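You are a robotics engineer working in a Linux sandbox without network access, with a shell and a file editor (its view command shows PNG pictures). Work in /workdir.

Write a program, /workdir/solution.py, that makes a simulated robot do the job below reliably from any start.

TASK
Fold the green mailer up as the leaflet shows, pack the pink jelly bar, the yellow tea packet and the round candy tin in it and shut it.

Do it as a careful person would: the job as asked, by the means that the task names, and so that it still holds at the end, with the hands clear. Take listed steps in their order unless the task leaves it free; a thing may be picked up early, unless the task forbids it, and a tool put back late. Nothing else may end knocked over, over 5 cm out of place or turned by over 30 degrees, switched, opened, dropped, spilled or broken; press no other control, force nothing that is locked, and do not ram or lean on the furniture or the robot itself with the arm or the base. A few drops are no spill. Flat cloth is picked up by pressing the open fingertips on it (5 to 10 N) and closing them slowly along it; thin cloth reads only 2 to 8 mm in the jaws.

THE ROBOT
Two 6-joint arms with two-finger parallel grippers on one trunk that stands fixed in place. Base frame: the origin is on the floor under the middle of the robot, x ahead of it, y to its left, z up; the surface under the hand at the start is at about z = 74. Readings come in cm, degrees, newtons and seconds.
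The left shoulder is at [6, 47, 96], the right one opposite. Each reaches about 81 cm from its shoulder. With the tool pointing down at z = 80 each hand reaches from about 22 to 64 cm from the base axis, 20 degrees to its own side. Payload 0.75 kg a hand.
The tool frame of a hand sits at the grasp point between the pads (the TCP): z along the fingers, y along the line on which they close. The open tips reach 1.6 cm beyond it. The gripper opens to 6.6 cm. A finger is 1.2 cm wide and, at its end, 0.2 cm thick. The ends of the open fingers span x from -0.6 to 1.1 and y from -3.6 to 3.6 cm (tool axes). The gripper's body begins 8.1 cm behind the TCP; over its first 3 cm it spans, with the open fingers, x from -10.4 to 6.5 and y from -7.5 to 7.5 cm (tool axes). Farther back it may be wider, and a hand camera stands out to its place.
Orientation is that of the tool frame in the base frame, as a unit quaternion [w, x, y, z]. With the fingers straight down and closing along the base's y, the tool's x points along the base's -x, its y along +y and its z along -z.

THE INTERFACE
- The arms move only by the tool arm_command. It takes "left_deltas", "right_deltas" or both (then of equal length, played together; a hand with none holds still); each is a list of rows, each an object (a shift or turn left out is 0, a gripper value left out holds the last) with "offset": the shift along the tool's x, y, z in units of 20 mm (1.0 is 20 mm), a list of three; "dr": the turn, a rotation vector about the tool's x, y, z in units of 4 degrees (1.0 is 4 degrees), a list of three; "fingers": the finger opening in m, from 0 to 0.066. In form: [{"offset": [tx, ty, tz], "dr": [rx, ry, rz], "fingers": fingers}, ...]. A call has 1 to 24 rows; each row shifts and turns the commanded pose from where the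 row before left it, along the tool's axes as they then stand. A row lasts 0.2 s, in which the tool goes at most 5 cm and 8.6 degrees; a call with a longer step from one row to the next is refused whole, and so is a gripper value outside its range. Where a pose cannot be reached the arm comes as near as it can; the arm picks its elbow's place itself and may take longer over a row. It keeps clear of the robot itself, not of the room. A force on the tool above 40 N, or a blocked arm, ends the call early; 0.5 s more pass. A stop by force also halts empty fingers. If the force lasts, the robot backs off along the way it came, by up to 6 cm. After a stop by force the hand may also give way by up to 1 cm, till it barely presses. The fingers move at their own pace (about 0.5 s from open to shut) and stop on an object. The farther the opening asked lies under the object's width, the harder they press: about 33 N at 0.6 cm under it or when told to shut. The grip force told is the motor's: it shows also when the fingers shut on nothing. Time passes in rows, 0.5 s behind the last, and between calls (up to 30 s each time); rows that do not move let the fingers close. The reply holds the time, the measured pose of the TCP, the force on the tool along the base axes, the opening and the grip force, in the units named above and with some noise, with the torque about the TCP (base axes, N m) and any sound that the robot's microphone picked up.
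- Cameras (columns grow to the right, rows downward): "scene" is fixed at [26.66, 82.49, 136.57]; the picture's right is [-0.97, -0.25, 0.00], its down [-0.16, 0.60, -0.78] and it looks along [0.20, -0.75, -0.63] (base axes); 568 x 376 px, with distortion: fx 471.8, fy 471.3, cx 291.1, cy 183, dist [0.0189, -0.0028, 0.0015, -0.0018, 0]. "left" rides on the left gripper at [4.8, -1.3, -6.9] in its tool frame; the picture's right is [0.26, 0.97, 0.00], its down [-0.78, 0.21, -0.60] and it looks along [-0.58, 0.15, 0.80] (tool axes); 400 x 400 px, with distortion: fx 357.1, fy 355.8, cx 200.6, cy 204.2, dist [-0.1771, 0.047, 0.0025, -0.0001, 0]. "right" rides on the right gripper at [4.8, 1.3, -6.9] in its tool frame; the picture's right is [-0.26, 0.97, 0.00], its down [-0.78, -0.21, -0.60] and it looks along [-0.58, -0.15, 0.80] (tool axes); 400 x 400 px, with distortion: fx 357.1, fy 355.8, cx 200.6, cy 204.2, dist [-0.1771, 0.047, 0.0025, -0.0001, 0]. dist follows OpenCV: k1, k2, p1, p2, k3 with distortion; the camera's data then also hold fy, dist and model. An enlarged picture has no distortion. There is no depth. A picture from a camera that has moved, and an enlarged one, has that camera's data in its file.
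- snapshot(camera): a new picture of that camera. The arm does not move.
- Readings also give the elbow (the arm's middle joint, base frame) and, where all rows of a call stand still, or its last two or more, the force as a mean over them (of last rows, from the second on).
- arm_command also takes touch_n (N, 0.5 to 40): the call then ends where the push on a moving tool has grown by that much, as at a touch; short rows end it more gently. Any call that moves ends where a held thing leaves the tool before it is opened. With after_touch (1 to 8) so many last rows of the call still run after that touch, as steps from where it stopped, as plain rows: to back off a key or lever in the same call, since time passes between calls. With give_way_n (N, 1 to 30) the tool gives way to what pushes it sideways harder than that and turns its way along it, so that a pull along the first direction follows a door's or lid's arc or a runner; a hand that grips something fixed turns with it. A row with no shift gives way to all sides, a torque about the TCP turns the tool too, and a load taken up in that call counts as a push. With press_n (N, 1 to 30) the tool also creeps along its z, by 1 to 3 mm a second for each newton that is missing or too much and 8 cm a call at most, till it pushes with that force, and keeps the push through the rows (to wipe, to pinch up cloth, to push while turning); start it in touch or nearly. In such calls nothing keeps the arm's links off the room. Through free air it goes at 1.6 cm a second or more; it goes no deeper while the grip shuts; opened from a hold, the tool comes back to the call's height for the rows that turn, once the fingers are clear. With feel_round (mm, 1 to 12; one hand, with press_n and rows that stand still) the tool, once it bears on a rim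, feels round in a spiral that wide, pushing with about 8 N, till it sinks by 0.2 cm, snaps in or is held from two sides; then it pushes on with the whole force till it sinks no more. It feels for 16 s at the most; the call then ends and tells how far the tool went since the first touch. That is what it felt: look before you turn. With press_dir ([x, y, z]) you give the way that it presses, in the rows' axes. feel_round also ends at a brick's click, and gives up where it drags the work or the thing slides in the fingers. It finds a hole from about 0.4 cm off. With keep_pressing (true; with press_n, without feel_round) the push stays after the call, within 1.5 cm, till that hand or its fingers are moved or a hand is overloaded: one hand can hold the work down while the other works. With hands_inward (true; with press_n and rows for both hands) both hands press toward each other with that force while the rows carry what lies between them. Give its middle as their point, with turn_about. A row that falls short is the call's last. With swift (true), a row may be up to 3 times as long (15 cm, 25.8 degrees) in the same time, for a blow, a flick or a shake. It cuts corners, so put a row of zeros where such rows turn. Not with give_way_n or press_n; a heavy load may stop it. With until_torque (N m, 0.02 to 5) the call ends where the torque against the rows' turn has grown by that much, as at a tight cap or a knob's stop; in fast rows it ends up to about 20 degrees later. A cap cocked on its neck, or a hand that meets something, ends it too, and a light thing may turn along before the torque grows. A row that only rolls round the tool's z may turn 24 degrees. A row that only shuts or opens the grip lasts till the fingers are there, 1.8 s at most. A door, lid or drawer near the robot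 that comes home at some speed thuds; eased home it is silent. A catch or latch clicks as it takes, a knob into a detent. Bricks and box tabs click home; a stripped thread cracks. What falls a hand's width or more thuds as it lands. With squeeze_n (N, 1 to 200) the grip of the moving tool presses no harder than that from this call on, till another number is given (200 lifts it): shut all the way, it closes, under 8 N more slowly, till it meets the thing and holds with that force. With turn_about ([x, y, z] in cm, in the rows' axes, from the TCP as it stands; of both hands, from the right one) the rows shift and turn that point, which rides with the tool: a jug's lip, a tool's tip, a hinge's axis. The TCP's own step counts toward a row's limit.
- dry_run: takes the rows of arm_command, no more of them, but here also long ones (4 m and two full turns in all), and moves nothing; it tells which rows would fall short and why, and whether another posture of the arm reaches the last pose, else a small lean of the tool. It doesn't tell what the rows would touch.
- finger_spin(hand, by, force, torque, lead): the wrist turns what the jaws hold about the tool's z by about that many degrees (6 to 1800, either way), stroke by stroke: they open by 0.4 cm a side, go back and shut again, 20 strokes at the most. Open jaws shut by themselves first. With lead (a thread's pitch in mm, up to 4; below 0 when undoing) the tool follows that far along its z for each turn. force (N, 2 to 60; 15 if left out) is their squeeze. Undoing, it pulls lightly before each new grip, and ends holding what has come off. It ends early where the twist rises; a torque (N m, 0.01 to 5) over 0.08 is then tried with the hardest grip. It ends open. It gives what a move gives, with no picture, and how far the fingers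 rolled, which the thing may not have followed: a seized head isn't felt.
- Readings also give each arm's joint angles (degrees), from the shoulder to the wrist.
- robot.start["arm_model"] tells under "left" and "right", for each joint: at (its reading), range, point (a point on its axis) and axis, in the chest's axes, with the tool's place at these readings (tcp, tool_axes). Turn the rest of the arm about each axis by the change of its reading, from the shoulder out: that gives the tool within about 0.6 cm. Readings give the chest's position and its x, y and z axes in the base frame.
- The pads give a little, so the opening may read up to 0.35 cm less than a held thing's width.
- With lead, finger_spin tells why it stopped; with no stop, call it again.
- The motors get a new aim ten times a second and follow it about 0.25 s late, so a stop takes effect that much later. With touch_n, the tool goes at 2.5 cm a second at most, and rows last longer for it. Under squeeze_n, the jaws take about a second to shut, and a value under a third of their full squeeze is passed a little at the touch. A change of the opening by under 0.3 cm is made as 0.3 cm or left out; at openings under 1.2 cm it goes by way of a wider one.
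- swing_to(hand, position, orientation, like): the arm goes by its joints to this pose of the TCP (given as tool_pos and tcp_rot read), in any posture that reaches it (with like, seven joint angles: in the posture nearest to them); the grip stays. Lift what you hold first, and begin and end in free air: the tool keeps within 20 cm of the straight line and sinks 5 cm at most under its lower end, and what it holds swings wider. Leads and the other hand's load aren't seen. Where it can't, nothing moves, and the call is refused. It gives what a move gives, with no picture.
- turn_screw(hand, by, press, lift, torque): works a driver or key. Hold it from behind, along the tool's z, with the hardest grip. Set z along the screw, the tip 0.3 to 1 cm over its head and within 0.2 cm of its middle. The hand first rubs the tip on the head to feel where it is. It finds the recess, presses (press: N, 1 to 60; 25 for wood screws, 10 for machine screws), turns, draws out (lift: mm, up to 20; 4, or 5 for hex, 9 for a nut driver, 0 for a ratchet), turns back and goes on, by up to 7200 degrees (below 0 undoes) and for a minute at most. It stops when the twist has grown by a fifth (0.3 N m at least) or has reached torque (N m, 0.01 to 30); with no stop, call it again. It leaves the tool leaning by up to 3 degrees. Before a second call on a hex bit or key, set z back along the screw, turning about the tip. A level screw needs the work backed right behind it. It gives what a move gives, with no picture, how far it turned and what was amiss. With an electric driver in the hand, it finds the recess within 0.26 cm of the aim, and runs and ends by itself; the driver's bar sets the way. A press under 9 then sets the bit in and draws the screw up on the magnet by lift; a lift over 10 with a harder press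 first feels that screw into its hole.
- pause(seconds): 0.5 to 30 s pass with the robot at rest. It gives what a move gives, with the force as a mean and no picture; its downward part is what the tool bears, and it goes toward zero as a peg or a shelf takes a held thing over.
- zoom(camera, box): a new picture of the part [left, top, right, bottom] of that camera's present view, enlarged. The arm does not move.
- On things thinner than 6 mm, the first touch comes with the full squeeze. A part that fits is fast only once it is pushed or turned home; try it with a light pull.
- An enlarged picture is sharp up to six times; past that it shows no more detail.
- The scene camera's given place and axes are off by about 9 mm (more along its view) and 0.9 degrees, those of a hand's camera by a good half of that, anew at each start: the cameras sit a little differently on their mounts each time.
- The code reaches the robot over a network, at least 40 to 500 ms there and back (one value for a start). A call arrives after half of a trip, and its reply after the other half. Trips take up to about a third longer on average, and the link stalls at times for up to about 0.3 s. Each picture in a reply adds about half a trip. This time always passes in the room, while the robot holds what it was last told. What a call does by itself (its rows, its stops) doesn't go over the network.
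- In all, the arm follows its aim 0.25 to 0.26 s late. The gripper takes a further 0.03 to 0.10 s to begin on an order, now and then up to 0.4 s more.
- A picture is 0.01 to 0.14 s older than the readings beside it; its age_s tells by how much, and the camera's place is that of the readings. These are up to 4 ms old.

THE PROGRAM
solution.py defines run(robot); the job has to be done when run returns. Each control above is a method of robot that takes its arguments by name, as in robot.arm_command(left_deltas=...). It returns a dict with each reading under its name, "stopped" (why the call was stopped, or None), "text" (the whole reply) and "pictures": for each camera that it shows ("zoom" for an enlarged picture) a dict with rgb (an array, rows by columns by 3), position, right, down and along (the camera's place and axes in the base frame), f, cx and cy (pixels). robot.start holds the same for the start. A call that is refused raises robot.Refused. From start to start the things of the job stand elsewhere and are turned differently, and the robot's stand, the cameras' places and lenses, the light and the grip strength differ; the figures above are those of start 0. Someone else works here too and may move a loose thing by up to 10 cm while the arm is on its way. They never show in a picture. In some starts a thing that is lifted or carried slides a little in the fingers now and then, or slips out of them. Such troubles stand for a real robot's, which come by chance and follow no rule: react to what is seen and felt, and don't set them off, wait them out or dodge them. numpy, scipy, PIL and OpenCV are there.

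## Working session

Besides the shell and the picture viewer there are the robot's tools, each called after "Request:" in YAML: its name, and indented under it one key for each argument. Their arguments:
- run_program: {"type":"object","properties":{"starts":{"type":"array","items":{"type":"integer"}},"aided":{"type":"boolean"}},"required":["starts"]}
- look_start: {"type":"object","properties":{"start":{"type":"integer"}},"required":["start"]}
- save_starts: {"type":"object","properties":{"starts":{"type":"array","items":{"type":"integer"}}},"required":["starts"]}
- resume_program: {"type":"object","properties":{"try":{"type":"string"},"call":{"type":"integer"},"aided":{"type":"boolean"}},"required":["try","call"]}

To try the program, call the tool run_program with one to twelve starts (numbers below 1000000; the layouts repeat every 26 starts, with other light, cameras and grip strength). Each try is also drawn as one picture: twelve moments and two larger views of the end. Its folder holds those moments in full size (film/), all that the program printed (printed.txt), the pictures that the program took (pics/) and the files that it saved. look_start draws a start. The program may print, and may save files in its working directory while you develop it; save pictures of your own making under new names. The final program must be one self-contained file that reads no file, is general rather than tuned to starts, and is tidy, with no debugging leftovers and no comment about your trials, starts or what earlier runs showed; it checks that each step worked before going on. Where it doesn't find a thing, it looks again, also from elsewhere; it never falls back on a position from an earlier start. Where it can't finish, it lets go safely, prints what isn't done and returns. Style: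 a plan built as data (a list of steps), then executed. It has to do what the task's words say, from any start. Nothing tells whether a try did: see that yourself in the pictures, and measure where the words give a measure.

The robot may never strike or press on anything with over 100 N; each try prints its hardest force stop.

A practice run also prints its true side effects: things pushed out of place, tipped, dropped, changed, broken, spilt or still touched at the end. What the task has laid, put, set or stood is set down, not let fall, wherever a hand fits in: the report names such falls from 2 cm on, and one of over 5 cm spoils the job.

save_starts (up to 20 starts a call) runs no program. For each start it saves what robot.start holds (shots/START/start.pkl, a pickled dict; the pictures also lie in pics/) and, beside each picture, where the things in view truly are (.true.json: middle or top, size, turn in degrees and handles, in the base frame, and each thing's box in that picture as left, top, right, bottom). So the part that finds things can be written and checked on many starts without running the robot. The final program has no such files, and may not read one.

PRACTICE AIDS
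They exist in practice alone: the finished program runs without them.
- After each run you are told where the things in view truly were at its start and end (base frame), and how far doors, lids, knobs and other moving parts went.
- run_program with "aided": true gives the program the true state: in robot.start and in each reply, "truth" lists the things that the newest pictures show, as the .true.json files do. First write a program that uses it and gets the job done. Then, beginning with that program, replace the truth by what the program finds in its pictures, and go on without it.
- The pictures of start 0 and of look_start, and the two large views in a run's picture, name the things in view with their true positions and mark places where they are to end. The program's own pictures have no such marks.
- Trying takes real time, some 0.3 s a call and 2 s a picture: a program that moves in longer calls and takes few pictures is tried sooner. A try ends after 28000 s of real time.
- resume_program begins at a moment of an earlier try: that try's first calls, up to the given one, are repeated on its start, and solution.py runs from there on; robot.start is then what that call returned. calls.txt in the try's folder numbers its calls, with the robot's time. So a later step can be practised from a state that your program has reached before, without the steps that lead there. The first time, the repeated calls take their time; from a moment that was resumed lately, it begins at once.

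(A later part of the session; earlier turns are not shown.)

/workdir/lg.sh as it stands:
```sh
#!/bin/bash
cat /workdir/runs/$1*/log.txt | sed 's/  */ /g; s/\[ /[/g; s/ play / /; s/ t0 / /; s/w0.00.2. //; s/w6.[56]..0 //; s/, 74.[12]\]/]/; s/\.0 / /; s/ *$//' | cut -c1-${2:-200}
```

Request:
resume_program:
  try: "040_start6"
  call: 48
  aided: true

```text
start 6: the program ran to its end; ended at 157 s after 19 calls; force stops 0; side effects: none; picture: runs/041_start6/film.png
truly, at the start (base frame, cm): green mailer middle [32.1, 3.1, 74.1], turned -98.0 degrees; pink jelly bar middle [38.9, -23.8, 75.8], turned -78.0 degrees; green mailer inside top [32.5, 3.0, 74.3], turned -98.0 degrees; yellow tea packet middle [46.3, -22.3, 75.8], turned -78.0 degrees; round candy tin middle [30.6, -25.5, 75.8], turned -78.0 degrees; preserves board middle [38.3, -24.0, 74.4], turned -78.0 degrees; green mailer back wall middle [40.1, 2.0, 74.1], turned to -0.0 degrees (shut 90.0, open 0.0); green mailer left back ear middle [41.3, 12.1, 74.1], turned to 0.0 degrees (shut 90.0, open 0.0); green mailer front wall middle [24.2, 4.2, 74.1], turned to -0.0 degrees (shut 90.0, open 0.0); green mailer left outer wall middle [33.6, 14.2, 74.1], turned to -0.0 degrees (shut 90.0, open 0.0); green mailer right inner wall middle [29.7, -14.4, 74.1], turned to -0.0 degrees (shut 90.0, open 0.0); green mailer right back ear middle [38.5, -8.1, 74.1], turned to 0.0 degrees (shut 90.0, open 0.0); green mailer right outer wall middle [30.6, -8.1, 74.1], turned to -0.0 degrees (shut 90.0, open 0.0); green mailer lid middle [47.9, 0.9, 74.1], turned to -0.0 degrees (shut 90.0, open 0.0); green mailer left wall top middle [34.1, 17.4, 74.1], turned to -0.0 degrees (shut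 90.0, open 0.0); green mailer left front ear middle [25.7, 14.3, 74.1], turned to -0.0 degrees (shut 90.0, open 0.0)
truly, at the end (base frame, cm): green mailer middle [32.6, 16.5, 74.2], turned -77.0 degrees; pink jelly bar middle [38.9, -23.8, 75.8], turned -78.0 degrees; green mailer inside top [33.0, 16.6, 74.3], turned -77.0 degrees; yellow tea packet middle [46.3, -22.3, 75.8], turned -78.0 degrees; green mailer front wall middle [27.3, 15.2, 77.0], turned to 83.6 degrees (shut 90.0, open 0.0); green mailer right outer wall middle [35.1, 5.5, 74.2], turned to 0.4 degrees (shut 90.0, open 0.0); green mailer back wall middle [40.4, 18.3, 74.2], turned to -0.0 degrees (shut 90.0, open 0.0); green mailer right wall top middle [35.8, 2.3, 74.2], turned to 0.2 degrees (shut 90.0, open 0.0); green mailer right back ear middle [42.6, 8.3, 74.2], turned to 0.4 degrees (shut 90.0, open 0.0); green mailer left lid wing middle [46.1, 29.1, 74.2], turned to 0.0 degrees (shut 90.0, open 0.0); green mailer left front ear middle [23.9, 24.6, 76.8], turned to -32.5 degrees (shut 90.0, open 0.0); green mailer left back ear middle [38.0, 28.2, 74.2], turned to 0.5 degrees (shut 90.0, open 0.0); green mailer left outer wall middle [30.1, 27.4, 74.2], turned to 0.1 degrees (shut 90.0, open 0.0); green mailer right inner wall middle [36.5, -0.7, 74.2], turned to -0.0 degrees (shut 90.0, open 0.0); green mailer left wall top middle [29.3, 30.6, 74.2], turned to -0.1 degrees (shut 90.0, open 0.0); green mailer lid middle [48.1, 20.0, 74.2], turned to 0.2 degrees (shut 90.0, open 0.0)
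truly, parts that move: green mailer back wall turns from 90 (shut) to 0 (open) degrees: -0 at the start, -0 to 1.7 on the way, -0 at the end; green mailer left back ear turns from 90 (shut) to 0 (open) degrees: 0 at the start, 0 to 0.6 on the way, 0.5 at the end; green mailer front wall turns from 90 (shut) to 0 (open) degrees: -0 at the start, -0 to 159.6 on the way, 83.6 at the end; green mailer left outer wall turns from 90 (shut) to 0 (open) degrees: -0 at the start, -0 to 0.6 on the way, 0.1 at the end; green mailer right inner wall turns from 90 (shut) to 0 (open) degrees: -0 at the start, -0 to -0 on the way, -0 at the end; green mailer right back ear turns from 90 (shut) to 0 (open) degrees: 0 at the start, 0 to 0.4 on the way, 0.4 at the end; green mailer right outer wall turns from 90 (shut) to 0 (open) degrees: -0 at the start, -0 to 0.6 on the way, 0.4 at the end; green mailer lid turns from 90 (shut) to 0 (open) degrees: -0 at the start, -0.1 to 1.5 on the way, 0.2 at the end
```

```bash
cd /workdir; cat runs/041*/printed.txt | tail -20; ./lg.sh 041 220; grep -n -i 'click\|left the\|out of reach' runs/041*/text.txt | head; cat src/dev.py
```

```text
49 101.8 park r [-29.1 -38.69 24.78] [11 2 1] [38.2, 20.8] -66 fw=92 lfe=-33 rfe=-33
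50 106.4 to l [-5.9 2.02 9.66] w4.51/0 [-1 4 1] [38.2, 20.8] -66 fw=92 lfe=-33 rfe=-33
51 109.7 l [-5.26 1.47 5.05] w0.23/33 [0 -1 2] [38.3, 20.6] -67 fw=90 lfe=-33 rfe=-33
52 112.7 dragged l [-5.01 1.54 5. ] w0.23/33 [-2 4 4] [32.5, 16.9] -77 fw=90 lfe=-32 rfe=-33
53 114.9 l [-5.78 2. 9.19] w4.54/0 [0 0 -10] [32.5, 16.8] -77 fw=89 lfe=-32 rfe=-33
54 119.4 park l [1.06 35.56 20.51] [3 1 -1] [32.5, 16.8] -77 fw=89 lfe=-32 rfe=-33
55 124.5 to r [-5.17 -3.97 8.74] w4.49/0 [-10 -13 1] [32.5, 16.8] -77 fw=89 lfe=-32 rfe=-33
56 127.8 r [-4.84 -4.09 4. ] w0.21/33 [-9 -10 1] [32.5, 16.8] -77 fw=97 lfe=-32 rfe=-33
57 132.1 to l [17.36 11.99 3.86] [-6 2 1] [32.5, 16.9, 74.3] -77 fw=97 lfe=-32 rfe=-33
58 133.6 r [-4.18 -4.8 8.18] w0.21/33 [-14 -12 1] [32.6, 16.5, 78.0] -76 t10 bw=1 fw=97 lfe=-32 l=1 rfe=-33
59 136 l [16.75 2.98 3.16] [-9 6 6] [32.7, 16.4, 78.2] -77.0 t11 bw=1 fw=96 lfe=-32 llw=-2 l=2 rfe=-33
60 137.5 r [-4.53 -4.25 3.93] w0.21/33 [5 3 6] [32.9, 16.7] -77 fw=97 lfe=-32 llw=-1 rfe=-33
61 139.8 r [-5.44 -4.18 7.58] w4.51/0 [1 0 -8] [32.9, 16.7] -77 fw=92 lfe=-32 rfe=-33
62 144.9 to r [-0.91 -1.85 3.99] [-4 -5 2] [32.9, 16.7] -77 fw=92 lfe=-32 rfe=-33
63 147.5 r [-1.56 -2.59 0.54] [4 4 9] [32.6, 16.5] -77 fw=84 lfe=-32 rfe=-33
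64 149.8 l [12.82 3.34 11.26] [10 -5 -9] [32.6, 16.5] -77 fw=84 lfe=-32 rfe=-33
65 151.9 l [5.28 3.92 14.22] [9 -4 -10] [32.6, 16.5] -77 fw=84 lfe=-32 rfe=-33
66 155 l [15.08 13.29 9.27] [9 -2 -6] [32.6, 16.4] -77.0 fw=84 lfe=-32 rfe=-33
67 156.9 r [-1.01 -2.09 3.34] [12 13 -9] [32.6, 16.5] -77 fw=84 lfe=-32 rfe=-33


import pickle, sys
LOG = []
LOCAL = False


class Spy:
    """Development only: records every call."""
    def __init__(self, robot):
        self.r = robot
        self.start = robot.start
        self.Refused = robot.Refused
        self.last = robot.start
        self.n = 0

    def __getattr__(self, name):
        def call(**kw):
            r = getattr(self.r, name)(**kw)
            self.n += 1
            if name != 'dry_run': self.last = r
            if LOCAL: return r
            with open('text.txt', 'a') as f: print('---', self.n, name, {k: (len(v) if k.endswith('deltas') else v) for k, v in kw.items()}, r.get('stopped'), '\n' + r['text'], file=f)
            return r
        return call


def truth_box(truth):
    th = {t['name']: t for t in truth}
    m = th['green mailer']
    a = np.radians(m['yaw'] + 90)
    return frame(rz(a), [m['centre'][0], m['centre'][1], TABLE_Z])


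def angles(truth):
    return {t['name'][13:]: t['now'] for t in truth if 'now' in t}


def say(*a):
    with open('log.txt', 'a') as f:
        print(*a, file=f)


def fine_box(truth):
    P = []; Q = []
    ref = {'back wall': (5.15, 0), 'front wall': (-5.15, 0)}
    for n, s in (('left', 1), ('right', -1)):
        ref.update({n + ' outer wall': (0, s * 8.33)})
    for t in truth:
        if t['name'][13:] in ref: P.append(ref[t['name'][13:]]); Q.append(t['pivot'][:2])
    if len(P) < 3:
        return truth_box(truth)
    P = np.array(P); Q = np.array(Q); p = P - P.mean(0); q = Q - Q.mean(0)
    a = np.arctan2((p[:, 0] * q[:, 1] - p[:, 1] * q[:, 0]).sum(), (p * q).sum())
    return frame(rz(a), [*(Q.mean(0) - rz(a)[:2, :2] @ P.mean(0)), 74])


def brief(truth):
    m = [t for t in truth if t['name'] == 'green mailer']
    s = ' '.join(''.join(w[0] for w in k.split()) + f'={v:.0f}' for k, v in sorted(angles(truth).items()) if abs(v) >= 1)
    return (f"{m[0]['centre']} {m[0]['yaw']} t{m[0]['tilt']} " if m else '') + s


def zoom_at(robot, cam, p, size):
    d = np.array(p) - cam['position']; z = d @ cam['along']
    u = cam['cx'] + cam['f'] * d @ cam['right'] / z; v = cam['cy'] + cam['f'] * d @ cam['down'] / z
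    w = size / 2 * cam['f'] / z
    return robot.zoom(camera='scene', box=[int(max(u - w, 0)), int(max(v - w * .66, 0)), int(min(u + w, 568)), int(min(v + w * .66, 376))])


TRUTHNAME = {'front wall': 'front', 'back wall': 'back', 'lid': 'lid', 'flap': 'flap', 'tuck flap': 'flap'}
for s_ in ('left', 'right'):
    TRUTHNAME.update({s_ + ' front ear': s_ + ' front ear', s_ + ' back ear': s_ + ' back ear', s_ + ' lid wing': s_ + ' wing', s_ + ' outer wall': s_ + ' outer', s_ + ' wall top': s_ + ' top', s_ + ' inner wall': s_ + ' inner'})


class Lab(Cell):
    """Development only: uses the true state, logs, and saves its state for resuming."""
    OFFSETS = {6: ([-0.2, -0.6, 0.6, 0.3, -0.2, 1.9], [-0.1, -0.3, 0.4, 1, -0.6, 2.3]),
               1: ([-0.2, 0.8, -1.1, 0.7, 1.4, -2.0], [-1.6, -0.3, 0.1, 4.8, 0.4, 2.4])}

    def __init__(self, robot, start, resume=None):
        np.set_printoptions(precision=2, suppress=True, linewidth=200)
        super().__init__(Spy(robot)); A = self.arms
        self.states = {}
        self.board, self.table_x, self.leaflet_x = frame(rz(np.radians(-78)), (38.3, -24, 74)), 20, 59
        if resume and not LOCAL:
            self.states = pickle.load(open(f'/workdir/runs/{resume[0]}/state.pkl', 'rb'))
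            self.cam, self.box, arms, self.keys, *rest = self.states[resume[1]]
            if rest: self.folds = rest[0]
            self.robot.n = resume[1]
            for h in HANDS:
                A[h].aim, A[h].way, A[h].trim, A[h].opening, A[h].offset, A[h].goal = arms[h]
        else:
            self.cam = {k: v for k, v in robot.start['pictures']['scene'].items() if k != 'rgb'}
            if LOCAL: start = None
            for h, o in zip(HANDS, self.OFFSETS.get(start, ([0] * 6, [0] * 6))): A[h].offset = np.radians(o)
            for h in HANDS: A.swing(h, frame(A[h].pose[:3, :3], A[h].pose[:3, 3] + [0, 0, 1.0]))
            self.look()

    def save(self):
        A = self.arms
        if LOCAL: return
        self.states[self.robot.n] = (self.cam, self.box, {h: (A[h].aim.copy(), A[h].way.copy(), A[h].trim.copy(), A[h].opening, A[h].offset, A[h].goal) for h in HANDS}, dict(self.keys), dict(self.folds))
        pickle.dump(self.states, open('state.pkl', 'wb'))

    def look(self):
        t = self.robot.last['truth']
        self.box = fine_box(t); self.folds.update({TRUTHNAME[k]: v for k, v in angles(t).items()})

    def log(self, h, tag=''):
        r = self.robot.last; self.folds.update({TRUTHNAME[k]: v for k, v in angles(r['truth']).items()}); self.save()
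        w = self.arms[h].width / 2; T = inverse(self.box) @ self.arms[h].true; f = self.keys[h][FINGER] if h in self.keys else 0
        say(self.robot.n, r['time'], tag, h[0], apply(T, TIP + [0, f * w, 0]), f'w{2*w:.2f}/{r[h + "_gripper_force"]:.0f}', np.round(self.box[:3, :3].T @ self.arms[h].force).astype(int), brief(r['truth']), r.get('touch', ''), 'CLICK' if 'click' in r['text'] else '')
        if LOCAL: self.robot.r.snap(f'{self.robot.n} {tag}')

    def zoom(self, p=(0, 0, 3), size=35):
        r = zoom_at(self.robot, self.cam, apply(self.box, p), size); self.save()
        return r

    def follow(self, hand, keys, *a, **kw):
        tag = sys._getframe(1).f_code.co_name
        try: super().follow(hand, keys, *a, **kw)
        except Stopped as e: self.log(hand, 'STOP ' + str(e)); say(self.robot.last['text'][-400:]); raise
        self.log(hand, tag)

    def travel(self, hand, k):
        super().travel(hand, k); self.log(hand, 'to')

    def park(self, hand, *a):
        super().park(hand, *a); self.log(hand, 'park')

    def slide(self, place):
        say('slide', self.place(), '->', place); super().slide(np.array(place, float)); self.log('left', 'slid')

    def drag(self, hand, place):
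        super().drag(hand, np.array(place, float)); self.log(hand, 'dragged')

    def best(self, moves, headings=(-40, 30), ys=(4, 28)):
        places = np.array(list(product(np.arange(25, 45, 1.), range(*ys, 2), range(headings[0], headings[1] + 1, 5))), float)
        r = self.room(moves, places)
        for k in np.argsort(-r)[:1]: say(places[k], {n: round(float(v[0]), 1) for n, v in self.room(moves, places[k][None], True).items() if v[0] < 4})

    def do(self, moves, **kw):
        self.look(); self.stage(moves, **kw); self.play(moves); self.look()
```

```bash
cd /workdir && cat src/cell.py src/motion.py
```

```text
# A key is one pose of a hand in the mailer's frame: the place of a fingertip (finger -1 or 1; 0 is midway between
# them), the hand's roll and lean, the opening, and the force with which the tip pushes.
POINT, ROLL, LEAN, OPENING, FINGER, PUSH = slice(0, 3), 3, slice(4, 6), 6, 7, slice(8, 11)
OPEN = 6.6


def key(point, roll=0, lean=(0, 0), opening=0, finger=0, push=(0, 0, 0)):
    return np.array([*point, roll, *lean, opening, finger, *push], float)


def moved(k, shift=(0, 0, 0), push=(0, 0, 0), opening=None):
    return key(k[POINT] + shift, k[ROLL], k[LEAN], k[OPENING] if opening is None else opening, k[FINGER], push)


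def mirror(k, side):
    return k * [1, side, 1, side, 1, side, 1, side, 1, side, 1]


def key_pose(k):
    R = tool_axes(k[ROLL], k[LEAN])
    return frame(R, k[POINT] - R @ (TIP + [0, k[FINGER] * k[OPENING] / 2, 0]))


def turned(k, point, turn):
    """The key turned about a point by a rotation vector (degrees)."""
    R = rot(np.radians(turn))
    axes = R @ tool_axes(k[ROLL], k[LEAN])
    lean = np.degrees(np.arccos(min(-axes[2, 2], 1))) * unit(1e-9 - axes[:2, 2])
    rest = tool_axes(k[ROLL], lean).T @ axes
    return key(point + R @ (k[POINT] - point), k[ROLL] - np.degrees(np.arctan2(rest[1, 0], rest[0, 0])), lean,
               k[OPENING], k[FINGER], k[PUSH])


def set_on(k, level, force=0):
    """The key raised or lowered till the fingers bear on this level."""
    lowest = apply(key_pose(k), np.vstack(hand_hulls("left", k[OPENING])[:2]))[:, 2].min()
    return moved(k, (0, 0, level - lowest), (0, 0, -force))


def between(a, b, step, turn):
    count = int(max(np.linalg.norm(b[POINT] - a[POINT]) / step, gap(key_pose(a), key_pose(b))[1] / turn,
                    abs(b[ROLL] - a[ROLL]) / turn, abs(b[OPENING] - a[OPENING]) / 1.6,
                    np.abs(b[PUSH] - a[PUSH]).max() / 6)) + 1
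    return [a + (b - a) * (k + 1) / count for k in range(count)]


def standing(place):
    """The mailer's frame for a place on the table (x, y, heading)."""
    return frame(rz(np.radians(place[2])), (*place[:2], TABLE_Z))


def other(hand):
    return HANDS[hand == "left"]


class Cell:
    """Both arms, what is known of the things on the table, and moves among them."""

    HOME = {"left": frame(tool_axes(0), (24, 52, 96)), "right": frame(tool_axes(0), (28, -30, 100))}

    def __init__(self, robot):
        self.robot = robot
        self.arms = Arms(robot)
        self.box = np.eye(4)
        self.folds = {}
        self.things = {}
        self.keys = {}
        self.leaflet_x = 59.0

    def obstacles(self, hand):
        frames = panel_frames(self.folds, self.box)
        arm = self.arms[other(hand)]
        elbow, wrist, pose = arm.kin.links(arm.q + arm.offset)
        forearm = np.linspace(wrist, elbow, 12)[:, None] + 4 * np.vstack([np.eye(3), -np.eye(3)])
        body = apply(pose, hand_shape(arm.hand, round(arm.opening))[2])
        return np.vstack([apply(frames[name], points) for name, points in CARD_POINTS.items()]
                         + [body, forearm.reshape(-1, 3), *self.things.values()])

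    def clearance(self, hand, pose, opening, cloud):
        planes, corners, _ = hand_shape(hand, round(2 * opening) / 2)
        local = apply(inverse(pose), cloud)
        local = local[(np.abs(local - [-2.5, 0, -9]) < [13, 11, 14]).all(axis=1)]
        x, _, z = apply(pose, corners).T
        gaps = [3.0, z.min() - TABLE_Z, (self.leaflet_x + 0.3 * (z - TABLE_Z) - x).min()]
        if len(local):
            gaps += [(local @ part[:, :3].T + part[:, 3]).max(axis=1).min() for part in planes]
        return min(gaps)

    def route(self, hand, goal, opening):
        """Joint paths through free air from where the hand is to a pose: away, across, and in."""
        arm, cloud = self.arms[hand], self.obstacles(hand)
        ends = [arm.q + arm.offset, arm.kin.solve(goal)]
        if not arm.allows(ends[1], opening):
            raise Trouble(f"the {hand} hand does not reach")
        openings = [arm.opening, opening]

        def stretch(a, b):
            fine = [arm.kin.pose(a + (b - a) * t) for t in np.linspace(0, 1, 5)]
            count = int(4 * max(max(d / 3.8, t / 7.6) for d, t in map(gap, fine, fine[1:]))) + 1
            return list(np.linspace(a, b, count + 1)[1:])

        def free(a, b, widths, margins):
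            count = 2 * len(stretch(a, b))
            for t in np.random.default_rng(0).permutation(count) + 1:
                q = a + (b - a) * t / count
                margin = margins[0] + (margins[1] - margins[0]) * t / count
                if any(not arm.allows(q, w) or self.clearance(hand, arm.kin.pose(q), w, cloud) < margin for w in widths):
                    return False
            return True

        gates = []
        for q, width in zip(ends, openings):
            pose = arm.kin.pose(q)
            near = min(self.clearance(hand, pose, width, cloud) - 0.3, 1.2)
            inward = unit((arm.kin.shoulder - pose[:3, 3]) * [1, 1, 0])
            shifts = [UP * up - pose[:3, 2] * back + inward * pull
                      for up, back, pull in product((0, 2.5, 6, 11, 17), (0, 3, 8), (0, 6))]
            tries = [(np.linalg.norm(s), arm.kin.solve(frame(pose[:3, :3], pose[:3, 3] + s))) for s in shifts]
            gates.append([(cost, gate) for cost, gate in tries
                          if arm.allows(gate, width) and free(q, gate, [width], (min(near, 0.3), 1.2))])
        pairs = sorted(product(*gates), key=lambda pair: pair[0][0] + pair[1][0])
        for middle in ([], [arm.kin.solve(self.HOME[hand])]):
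            for (_, first), (_, last) in pairs:
                stops = [first, *middle, last]
                if all(free(a, b, set(openings), (1.2, 1.2)) for a, b in zip(stops, stops[1:])):
                    away = stretch(ends[0], first) if first is not ends[0] else []
                    across = sum((stretch(a, b) for a, b in zip(stops, stops[1:])), [])
                    path = away + across + stretch(last, ends[1])
                    return [arm.kin.pose(q) for q in path], [openings[0]] * len(away) + [opening]
        raise Trouble(f"the {hand} hand finds no free way")

    def reach(self, hand, pose, opening):
        path, openings = self.route(hand, pose, opening)
        self.arms.play({hand: path}, {hand: openings}, free=True)

    def travel(self, hand, k):
        self.reach(hand, self.box @ key_pose(k), k[OPENING])
        self.keys[hand] = k

    def park(self, hand, opening=OPEN):
        self.reach(hand, self.HOME[hand], opening)

    def follow(self, hand, keys, step=1.5, turn=7.5, grip=None, rest=False, **options):
        """Move from the hand's last key through these, pushing as they say."""
        rows = []
        for k in keys:
            rows += between(self.keys[hand], k, step, turn)
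            self.keys[hand] = k
        self.arms.play({hand: [self.box @ key_pose(k) for k in rows]},
                       {hand: [k[OPENING] for k in rows] if grip is None else grip},
                       {hand: [(apply(self.box, k[POINT]), self.box[:3, :3] @ k[PUSH]) for k in rows]}, rest, **options)

    def play(self, moves):
        for hand, keys, options in moves:
            if options is None:
                self.travel(hand, keys[0])
            else:
                self.follow(hand, keys, **options)

    def room(self, moves, places, detail=False):
        """For each place of the mailer (x, y, heading), the least room (cm) that these moves would have."""
        boxes = np.array([standing(place) for place in places])

        def placed(points):
            x, y = (boxes[:, :2, :2] @ points[:, :2].T + places[:, :2, None]).transpose(1, 0, 2)
            return x, y, points[:, 2] + TABLE_Z

        def off_board(x, y, z):
            u, v = (np.abs(row[0] * x + row[1] * y + row[3]) for row in inverse(self.board)[:2])
            return np.minimum(np.maximum(np.maximum(u - 6, v - 12.5), z - TABLE_Z - 1),
                              np.maximum(np.maximum(u - 4, v - 11), z - TABLE_Z - 2.8)).min(axis=1)

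        frames = panel_frames(self.folds)
        x, y, z = placed(np.vstack([apply(frames[name], np.insert(PANELS[name][3], 2, 0, axis=1)) for name in NAMES]))
        rooms = {'card-body': np.maximum(x - 17.5, z - 84).min(axis=1), 'card-leaflet': (self.leaflet_x + 0.3 * (z - TABLE_Z) - x).min(axis=1) + 1,
                 'card-board': off_board(x, y, z) - 0.5, 'edge': places[:, 0] - self.table_x - 3}
        for hand in HANDS:
            arm = self.arms[hand]
            keys = []
            for mover, stops, options in moves:
                for k in stops if mover == hand else ():
                    keys += [k] if options is None or not keys else between(keys[-1], k, 6, 15)
            keys = np.array(keys)
            if not len(keys):
                continue
            poses = np.array([key_pose(k) for k in keys])
            q, spare = arm.kin.solve_all(boxes[:, None] @ poses)
            q = np.degrees(q - arm.offset)
            rooms[hand + '-reach'] = np.minimum((spare - 1) / 1.5, (68.5 - q[..., 1]) / 2).min(axis=1)
            rooms[hand + '-roll'] = (170 - np.abs(q[..., [3, 5]]).max(axis=(1, 2))) / 5
            rooms[hand + '-pitch'] = np.minimum(q[..., 4] - 8, 120 - q[..., 4]).min(axis=1) / 3
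            points = np.vstack([apply(pose, hand_shape(hand, round(k[OPENING]))[1]) for pose, k in zip(poses, keys)])
            x, y, z = placed(points[points[:, 2] < 14])
            rooms[hand + '-body'] = np.maximum(x - 18.4, z - 84.4).min(axis=1)
            rooms[hand + '-leaflet'] = (self.leaflet_x + 0.3 * (z - TABLE_Z) - x).min(axis=1)
            rooms[hand + '-board'] = off_board(x, y, z)
            pressing = keys[keys[:, PUSH][:, 2] < 0]
            if len(pressing):
                rooms[hand + '-edge'] = placed(pressing[:, POINT])[0].min(axis=1) - self.table_x + 1
        return rooms if detail else np.min(list(rooms.values()), axis=0)

    def place(self):
        return np.array([*self.box[:2, 3], np.degrees(np.arctan2(self.box[1, 0], self.box[0, 0]))])

    def slide(self, place):
        """Press the flat blank with a fingertip of each hand and draw it to a place."""
        start = self.place()
        places = np.linspace(start, place, int(np.linalg.norm((place - start) / [1.2, 1.2, 4])) + 2)
        for step in places[1:-1]:
            x = apply(standing((0, 0, step[2])), np.vstack(list(CARD_POINTS.values())))[:, 0]
            step[0] = min(max(step[0], 17.5 - x.min()), self.leaflet_x + 0.3 - x.max())
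        paths = {}
        for hand, side, lean in (("left", 1, 10), ("right", -1, 30)):
            arm = self.arms[hand]
            for x, y in ((0, 11), (3, 11), (8, 10), (0, 17), (15, 6)):
                k = set_on(key((0, 0, 0), 0, (5, side * lean)), CARD)
                points = np.array([apply(standing(step), (x, side * y, 0)) for step in places])
                points += 0.03 * (points - points[0])
                poses = [frame(p=point) @ key_pose(k) for point in points]
                if points[:, 0].min() > self.table_x + 1.5 and all(arm.allows(arm.kin.solve(pose), 0) for pose in poses):
                    paths[hand] = poses, points
                    break
            else:
                raise Trouble(f"the {hand} hand finds no place to draw the mailer by")
        for hand, (poses, _) in paths.items():
            self.reach(hand, frame(p=2 * UP) @ poses[0], 0)
        hands = list(paths)

        def go(rows, forces):
            self.arms.play(rows, None, {hand: [(apply(pose, TIP), force) for pose, force in zip(rows[hand], forces[hand])]
                                        for hand in hands}, rest=False)

        go({hand: [frame(p=UP) @ paths[hand][0][0]] + [paths[hand][0][0]] * 4 for hand in hands},
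           {hand: np.outer((0, 0, 5, 9, 9), -UP) for hand in hands})
        rows = {hand: paths[hand][0][1:] for hand in hands}
        pulls = {hand: [4 * unit(step + 1e-6) - 9 * UP for step in np.diff(paths[hand][1], axis=0)] for hand in hands}
        for _ in range(3):
            go(rows, pulls)
            misses = {hand: (apply(paths[hand][0][-1], TIP) - apply(self.arms[hand].true, TIP)) * [1, 1, 0] for hand in hands}
            if max(map(np.linalg.norm, misses.values())) < 0.4:
                break
            rows = {hand: [frame(p=misses[hand]) @ rows[hand][-1]] * 3 for hand in hands}
            pulls = {hand: pulls[hand][-1:] * 3 for hand in hands}
        go({hand: [frame(p=up * UP) @ self.arms[hand].true for up in (0, 0, 1, 2)] for hand in hands},
           {hand: np.outer((6, 0, 0, 0), -UP) for hand in hands})
        self.box = standing(place)

    def drag(self, hand, place):
        """Draw the mailer to a place with the hand that grips it."""
        start = self.place()
        places = np.linspace(start, place, int(np.linalg.norm((place - start) / [1.5, 1.5, 5])) + 2)
        grip = key_pose(moved(self.keys[hand], 0.3 * UP))
        self.arms.play({hand: [standing(step) @ grip for step in places] + [standing(place) @ key_pose(self.keys[hand])]})
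        self.box = standing(place)

    def stage(self, moves, headings=(-40, 10)):
        """Bring the mailer to where these moves have room."""
        places = np.array(list(product(np.arange(29, 45, 0.7), range(4, 28), range(headings[0], headings[1] + 1, 5))), float)
        rooms = self.room(moves, places)
        wanted = min(rooms.max(), 2.5)
        for attempt in range(5):
            if self.room(moves, self.place()[None])[0] > min(wanted - 0.5, 1.2) - 0.15 * attempt:
                return
            effort = np.linalg.norm((places - self.place()) / [1, 1, 5], axis=1)
            self.slide(places[np.argmax(np.minimum(rooms, wanted) - 0.03 * effort)])
            self.look()
        raise Trouble("the mailer does not come to a place with room")


class Trouble(Exception):
    """A step did not work and cannot be repeated."""


class Stopped(Trouble):
    """A move was cut short."""


def off_body(hand, pose, opening, margin=0.0):
    x, _, z = apply(pose, hand_shape(hand, np.ceil(opening))[2]).T
    return not np.any((x < 17.8 + margin) & (z < 83.8 + margin))


class Arm:
    """Keeps track of one arm's commanded pose and aims past each joint's friction and sag."""

    def __init__(self, hand, start):
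        self.hand = hand
        self.kin = Kinematics(hand, start)
        self.trim = np.zeros((2, 6))
        self.way = np.zeros(6)
        self.offset = np.zeros(6)
        self.read(start)
        self.aim = self.pose.copy()
        self.opening = 6.6
        self.goal = None

    def read(self, reply):
        w, x, y, z = reply[self.hand + "_tcp_rot"]
        self.pose = frame(Rotation.from_quat([x, y, z, w]).as_matrix(), reply[self.hand + "_tool_pos"])
        self.q = self.kin.joints(reply[self.hand + "_joint angles"])
        solved = self.kin.solve(self.pose)
        if solved is not None and np.abs(solved - self.q).max() < np.radians(0.4):
            self.q = (self.q + 2 * solved) / 3
        self.width = reply[self.hand + "_gripper_width"]
        self.force = np.array(reply[self.hand + "_force"])

    @property
    def true(self):
        return self.kin.pose(self.q + self.offset)

    def solve(self, pose):
        q = self.kin.solve(pose)
        return None if q is None else q - self.offset

    def allows(self, q, opening):
        """Whether the robot takes an aim for these true joint angles: in range and clear of its own body."""
        if q is None or np.any(np.abs(np.degrees(q - self.offset))[[1, 3, 4, 5]] > [69, 170, 120, 170]):
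            return False
        return off_body(self.hand, self.kin.pose(q - self.offset), opening, 0.6)

    def lead(self, q, way):
        """How far the command must lie ahead of the joints for them to move this way (0: to rest)."""
        reach = np.hypot(*(self.kin.links(q)[1] - self.kin.shoulder)[:2])
        rising = np.radians([0.2, -0.15, 0.12, 0.2, 0.2, 0.2]) + self.trim[0]
        falling = np.radians([-0.18, -0.1 - 0.044 * reach, -0.7, -0.18, -0.33, -0.22]) + self.trim[1]
        return (rising + falling) / 2 + way * (rising - falling) / 2

    def commands(self, last, path, rest):
        """Commanded poses that make the joints follow a path of joint angles."""
        aims = []
        for q in path:
            step = q - last
            moving = np.abs(step) > np.radians(0.03)
            self.way = np.where(moving, np.sign(step), self.way)
            last = np.where(moving, q, last)
            aims.append(self.kin.pose(q + self.lead(q, self.way)))
        if rest:
            aims += [aims[-1]] * 2 + [self.kin.pose(path[-1] + self.lead(path[-1], 0.4 * self.way))]
        return aims

    def learn(self, start, goal):
        """After a move through free air: take over part of what the joints have missed."""
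        for j in np.flatnonzero(np.abs(self.q - start) > np.radians(0.15)):
            miss = np.clip(goal[j] - self.q[j], -0.006, 0.006)
            self.trim[0 if self.way[j] > 0 else 1, j] += 0.3 * miss
        self.trim = np.clip(self.trim, -0.01, 0.01)

    def row(self, aim, opening):
        shift = self.aim[:3, :3].T @ (aim[:3, 3] - self.aim[:3, 3])
        turn = np.degrees(rotvec(self.aim[:3, :3].T @ aim[:3, :3]))
        self.aim = aim
        return {"offset": (shift / 2).tolist(), "dr": (turn / 4).tolist(), "fingers": float(opening) / 100}


class Arms:
    """Plays paths of tool poses, as the motors read them, on one or both arms."""

    def __init__(self, robot):
        self.robot = robot
        self.arm = {hand: Arm(hand, robot.start) for hand in HANDS}
        self.text = ""

    def __getitem__(self, hand):
        return self.arm[hand]

    def take(self, reply):
        for arm in self.arm.values():
            arm.read(reply)
        self.text += reply["text"]
        return reply

    def swing(self, hand, pose):
        """Go by the joints; this also sets the commanded pose to a known value."""
        x, y, z, w = Rotation.from_matrix(pose[:3, :3]).as_quat()
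        arm = self.arm[hand]
        like = np.insert(np.degrees(arm.kin.solve(pose)) * arm.kin.sense, 2, 0.0)
        self.take(self.robot.swing_to(hand=hand, position=pose[:3, 3].tolist(), orientation=[w, x, y, z],
                                      like=like.tolist()))
        arm.aim, arm.goal = pose.copy(), None

    def play(self, paths, openings=None, pushes=None, rest=True, free=False, **options):
        """Each path has one pose a row; openings (cm) are one value or one a row."""
        count = max(len(path) for path in paths.values())
        aims, grips, joints, before = {}, {}, {}, {}
        for hand, path in paths.items():
            arm = self.arm[hand]
            joints[hand] = [arm.solve(pose) for pose in list(path) + [path[-1]] * (count - len(path))]
            if any(q is None for q in joints[hand]):
                raise Trouble(f"the {hand} hand does not reach")
            for k, (point, force) in enumerate((pushes or {}).get(hand, [])):
                if np.any(force):
                    joints[hand][k] = joints[hand][k] + arm.kin.give(joints[hand][k] + arm.offset, point, force)
            joints[hand][len(path):] = [joints[hand][len(path) - 1]] * (count - len(path))
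            before[hand] = arm.q if arm.goal is None else arm.goal
            arm.goal = joints[hand][-1]
            aims[hand] = arm.commands(before[hand], joints[hand], rest)
            grip = list(np.atleast_1d((openings or {}).get(hand, arm.opening)))
            grips[hand] = grip + [grip[-1]] * (len(aims[hand]) - len(grip))
            if not all(off_body(hand, aim, width) for aim, width in zip(aims[hand], grips[hand])):
                arm.goal = None
                raise Trouble(f"the {hand} hand would meet the robot")
            arm.opening = grip[-1]
        rows = {hand: [] for hand in paths}
        for k in range(len(next(iter(aims.values())))):
            starts = {hand: self.arm[hand].aim for hand in paths}
            parts = int(max(max(d / 4.8, a / 8.3) for d, a in (gap(starts[h], aims[h][k]) for h in paths))) + 1
            for part in range(1, parts + 1):
                for hand in paths:
                    rows[hand].append(self.arm[hand].row(blend(starts[hand], aims[hand][k], part / parts), grips[hand][k]))
        total = len(next(iter(rows.values())))
        for chunk in np.array_split(np.arange(total), (total + 23) // 24):
            deltas = {hand + "_deltas": [rows[hand][k] for k in chunk] for hand in paths}
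            reply = self.take(self.robot.arm_command(**deltas, **options))
            if "left the tool" in (reply["stopped"] or ""):
                for hand in paths:
                    self.arm[hand].aim, self.arm[hand].goal = self.arm[hand].pose.copy(), None
                return reply
            if reply["stopped"] or "out of reach" in reply["text"]:
                for hand in paths:
                    self.arm[hand].aim, self.arm[hand].goal = self.arm[hand].pose.copy(), None
                raise Stopped(reply["stopped"] or "a hand fell short")
        if free:
            for hand in paths:
                self.arm[hand].learn(before[hand], joints[hand][-1])
        return reply


def line(A, B, step=3.0, turn=7.0):
    """Poses from A (left out) to B, at most step cm and turn degrees apart."""
    distance, angle = gap(A, B)
    count = int(max(distance / step, angle / turn)) + 1
    return [blend(A, B, (k + 1) / count) for k in range(count)]


def tool_axes(roll, lean=(0, 0)):
    """Fingers down with the hand's camera looking along the bearing roll (degrees); lean then moves
    the wrist over by so many degrees toward x and y."""
    return rot(np.radians([-lean[1], lean[0], 0])) @ rz(np.radians(roll)) @ np.diag([-1.0, 1.0, -1.0])
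```

```bash
cd /workdir && ./lg.sh 040 200 | tail -12; grep -n -- '^--- ' runs/040*/text.txt | tail -8; cat src/x_15.py src/x_10.py; tail -32 runs/040*/text.txt | cut -c1-250
```

```text
40 85 run l [-1.36 4.32 3.69] [1 -2 4] [36.8, 19.5] -69.0 fw=143 lfe=-15 rfe=-15
41 86.3 run l [-0.47 4.47 3.13] [-10 5 11] [37.3, 19.6] -70 fw=146 lfe=-19 rfe=-19
42 87.5 run l [-0.27 4.57 2.84] [-16 7 23] [37.3, 19.6] -70 fw=149 lfe=-26 rfe=-26
43 88.5 run l [0.02 4.29 2.54] [-19 8 30] [37.3, 19.6] -70 fw=154 lfe=-37 rfe=-37
44 89.6 run l [0.2 4.4 1.96] [-17 5 30] [37.3, 19.6] -70 fw=160 lfe=-58 rfe=-58
45 91.2 run l [0.33 3.9 2.12] w0.00/0 [-3 0 14] [37.5, 19.6] -70 fw=158 lfe=-62 rfe=-62
46 92.3 run l [0.31 3.88 2.12] w0.00/0 [-1 4 24] [37.5, 19.6] -70 fw=158 lfe=-65 rfe=-66
47 94.7 run l [-4.57 4.5 10.21] w0.00/0 [8 -9 -5] [37.5, 19.7] -70 fw=153 lfe=-51 rfe=-51
48 96.5 run r [-5.13 -4.59 9.06] w3.51/0 [23 18 -5] [38.2, 20.8] -66 fw=92 lfe=-33 rfe=-33
43:--- 42 arm_command {'left_deltas': 2} None 
64:--- 43 arm_command {'left_deltas': 2} None 
85:--- 44 arm_command {'left_deltas': 2} None 
106:--- 45 arm_command {'left_deltas': 2} None 
127:--- 46 arm_command {'left_deltas': 2} None 
148:--- 47 arm_command {'left_deltas': 8} None 
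169:--- 48 arm_command {'right_deltas': 6} None 
190:--- 49 zoom {'camera': 'scene', 'box': [202, 206, 444, 366]} None 
def run(robot):
    c = Lab(robot, 6, ('039_start6', 39)); c.look()
    def at(radius, angle, force=0):
        return key(on_wall(-1, radius, angle, 4.5, 0.15), 0, (-5, 32), 0, 0, force * np.array([sin(angle), 0, cos(angle)]))
    c.follow('left', [moved(c.keys['left']), moved(c.keys['left'], 5 * UP), moved(at(5.1, 140), 1.5 * UP), at(5.1, 140)], step=1.5)
    for a, f in ((148, 8), (155, 11), (162, 14), (168, 17), (174, 19), (178, 21)):
        c.follow('left', [at(5.1, a, f)] * 2, step=1.0)
    c.follow('left', [at(5.1, 150), moved(at(5.1, 140), (-3, 1, 5))], step=2)
    def at(radius, angle):
        return key(on_wall(-1, radius, angle, -5), 90, (-6, -36), 3.5, 1)
    c.follow('right', [at(5.0, 130), at(5.4, 105), at(8, 90)], step=2)
    c.zoom()
def front_key(angle, out=0.0, push=0, down=0, y=-6.3, drift=0.3):
    radial = np.array([-cos(angle), 0, sin(angle)])
    k = set_on(key((-5.15 + drift * min(angle / 30, 1), y, 0), 90, (-3, -28), OPEN, 1), 0)
    return moved(k, (5.9 + out) * radial, -radial * push - UP * down)


def crease_front():
    def at(radius, angle, back, opening):
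        return key(on_wall(-1, radius, angle, -5), 90, (back, -36), opening, 1)

    return [to('right', at(7, 12, -3, OPEN)),
            along('right', [at(5.4, 14, -3, OPEN), at(4.6, 32, -8, OPEN), at(4.2, 55, -10, OPEN), at(4.2, 90, -8, 5)], step=1.2),
            *[along('right', [at(4.4, a, -6, 3.5) for a in angles_], step=1.2) for angles_ in ((104, 119, 134, 149), (157, 164), (168, 173))],
            along('right', [at(4.7, 130, -6, 3.5), at(5.2, 95, -6, 3.5), at(8, 80, -6, 3.5)], step=2)]


def run(robot):
    c = Lab(robot, 6)
    c.leaflet_x = 59
    at = front_key
    H = key((3, -4.5, 0), 0, (12, 32))
    M = holding('left', H, 17, [along('right', [at(a, 0.8) for a in (0, 30, 65)])] + crease_front())
    for _ in range(4):
        if np.abs((c.place() - (33.0, 20, 17)) / (0.7, 1.5, 4)).max() < 1: break
        c.slide((33.0, 20, 17)); c.look()
    say(c.place(), {k: round(float(v[0]), 1) for k, v in c.room(M, c.place()[None], True).items() if v[0] < 3})
    c.travel('right', moved(at(0, 0.8), 1.3 * UP))
    c.play(M[:2]); c.look()
    for F, D, top in ((5, 3, 15), (7, 3, 15), (7, 1, 15), (7, 5, 15), (7, 3, 65)):
        if LOCAL and top < 20: continue
        c.look()
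        say('trial', F, D)
        c.play([to('right', moved(at(0, 0.8), 1.3 * UP)),
                along('right', [at(0, 0.8, 0, D), at(0, 0, 2, D), at(0, 0, F, D), at(0, 0, F, D)], step=0.5),
                along('right', [at(a, 0, F) for a in range(0, 16, 5)])])
        if top > 15:
            c.play([along('right', [at(a, 0, F) for a in range(20, 36, 5)]), along('right', [at(a, 0, F) for a in range(40, top + 1, 5)])])
        c.play([along('right', [at(top, 1.2), at(max(top - 25, 15), 2)])])
        if c.folds['front'] > 18: break
    else: return
    c.play(M[-1:])
    c.look()
    c.play(holding('left', key((3.7, 3, 0), 0, (15, 32)), 15, crease_front()))
    c.zoom()
right_force: [-0.9, -0.1, 2.1]
right_wrist_torque: [0.09, -0.04, -0.03]
right_gripper_width: 3.55
right_gripper_force: 0.3
right_joint angles: [56.4, 68.7, 0.0, 35.8, 26.1, 50.1, -64.0]
right_elbow: [22.7, -21.9, 101.4]
left joints allow a turn about the tool's z of: [150.0, -190.0]
chest position: [-0.01, -0.01, 96.0]
chest axes: [[1.0, 0.0, 0.0001], [0.0, 1.0, 0.0001], [-0.0001, -0.0001, 1.0]]
--- 48 arm_command {'right_deltas': 6} None 
time: 96.5
left_tool_pos: [30.08, 23.35, 85.7]
left_tcp_rot: [0.1, -0.164, 0.936, -0.294]
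left_force: [9.2, -5.9, -5.5]
left_wrist_torque: [-0.24, 0.23, -0.21]
left_gripper_width: 0.0
left_gripper_force: 0.1
left_joint angles: [35.8, -1.5, 0.0, 145.7, 81.7, 14.9, -21.3]
left_elbow: [10.2, 44.01, 126.09]
right_tool_pos: [34.37, 13.27, 84.54]
right_tcp_rot: [-0.23, 0.792, -0.524, -0.212]
right_force: [15.8, 24.4, -5.0]
right_wrist_torque: [-0.24, 0.22, 0.2]
right_gripper_width: 3.51
right_gripper_force: 0.1
right_joint angles: [58.1, 55.7, 0.0, 48.5, 30.2, 50.9, -69.1]
right_elbow: [20.89, -23.12, 107.98]
right joints allow a turn about the tool's z of: [240.0, -100.0]
chest position: [0.0, -0.0, 96.0]
chest axes: [[1.0, 0.0, 0.0], [0.0, 1.0, 0.0], [0.0, 0.0, 1.0]]
--- 49 zoom {'camera': 'scene', 'box': [202, 206, 444, 366]} None 
2.35 times; it has an f, cx and cy of its own
```

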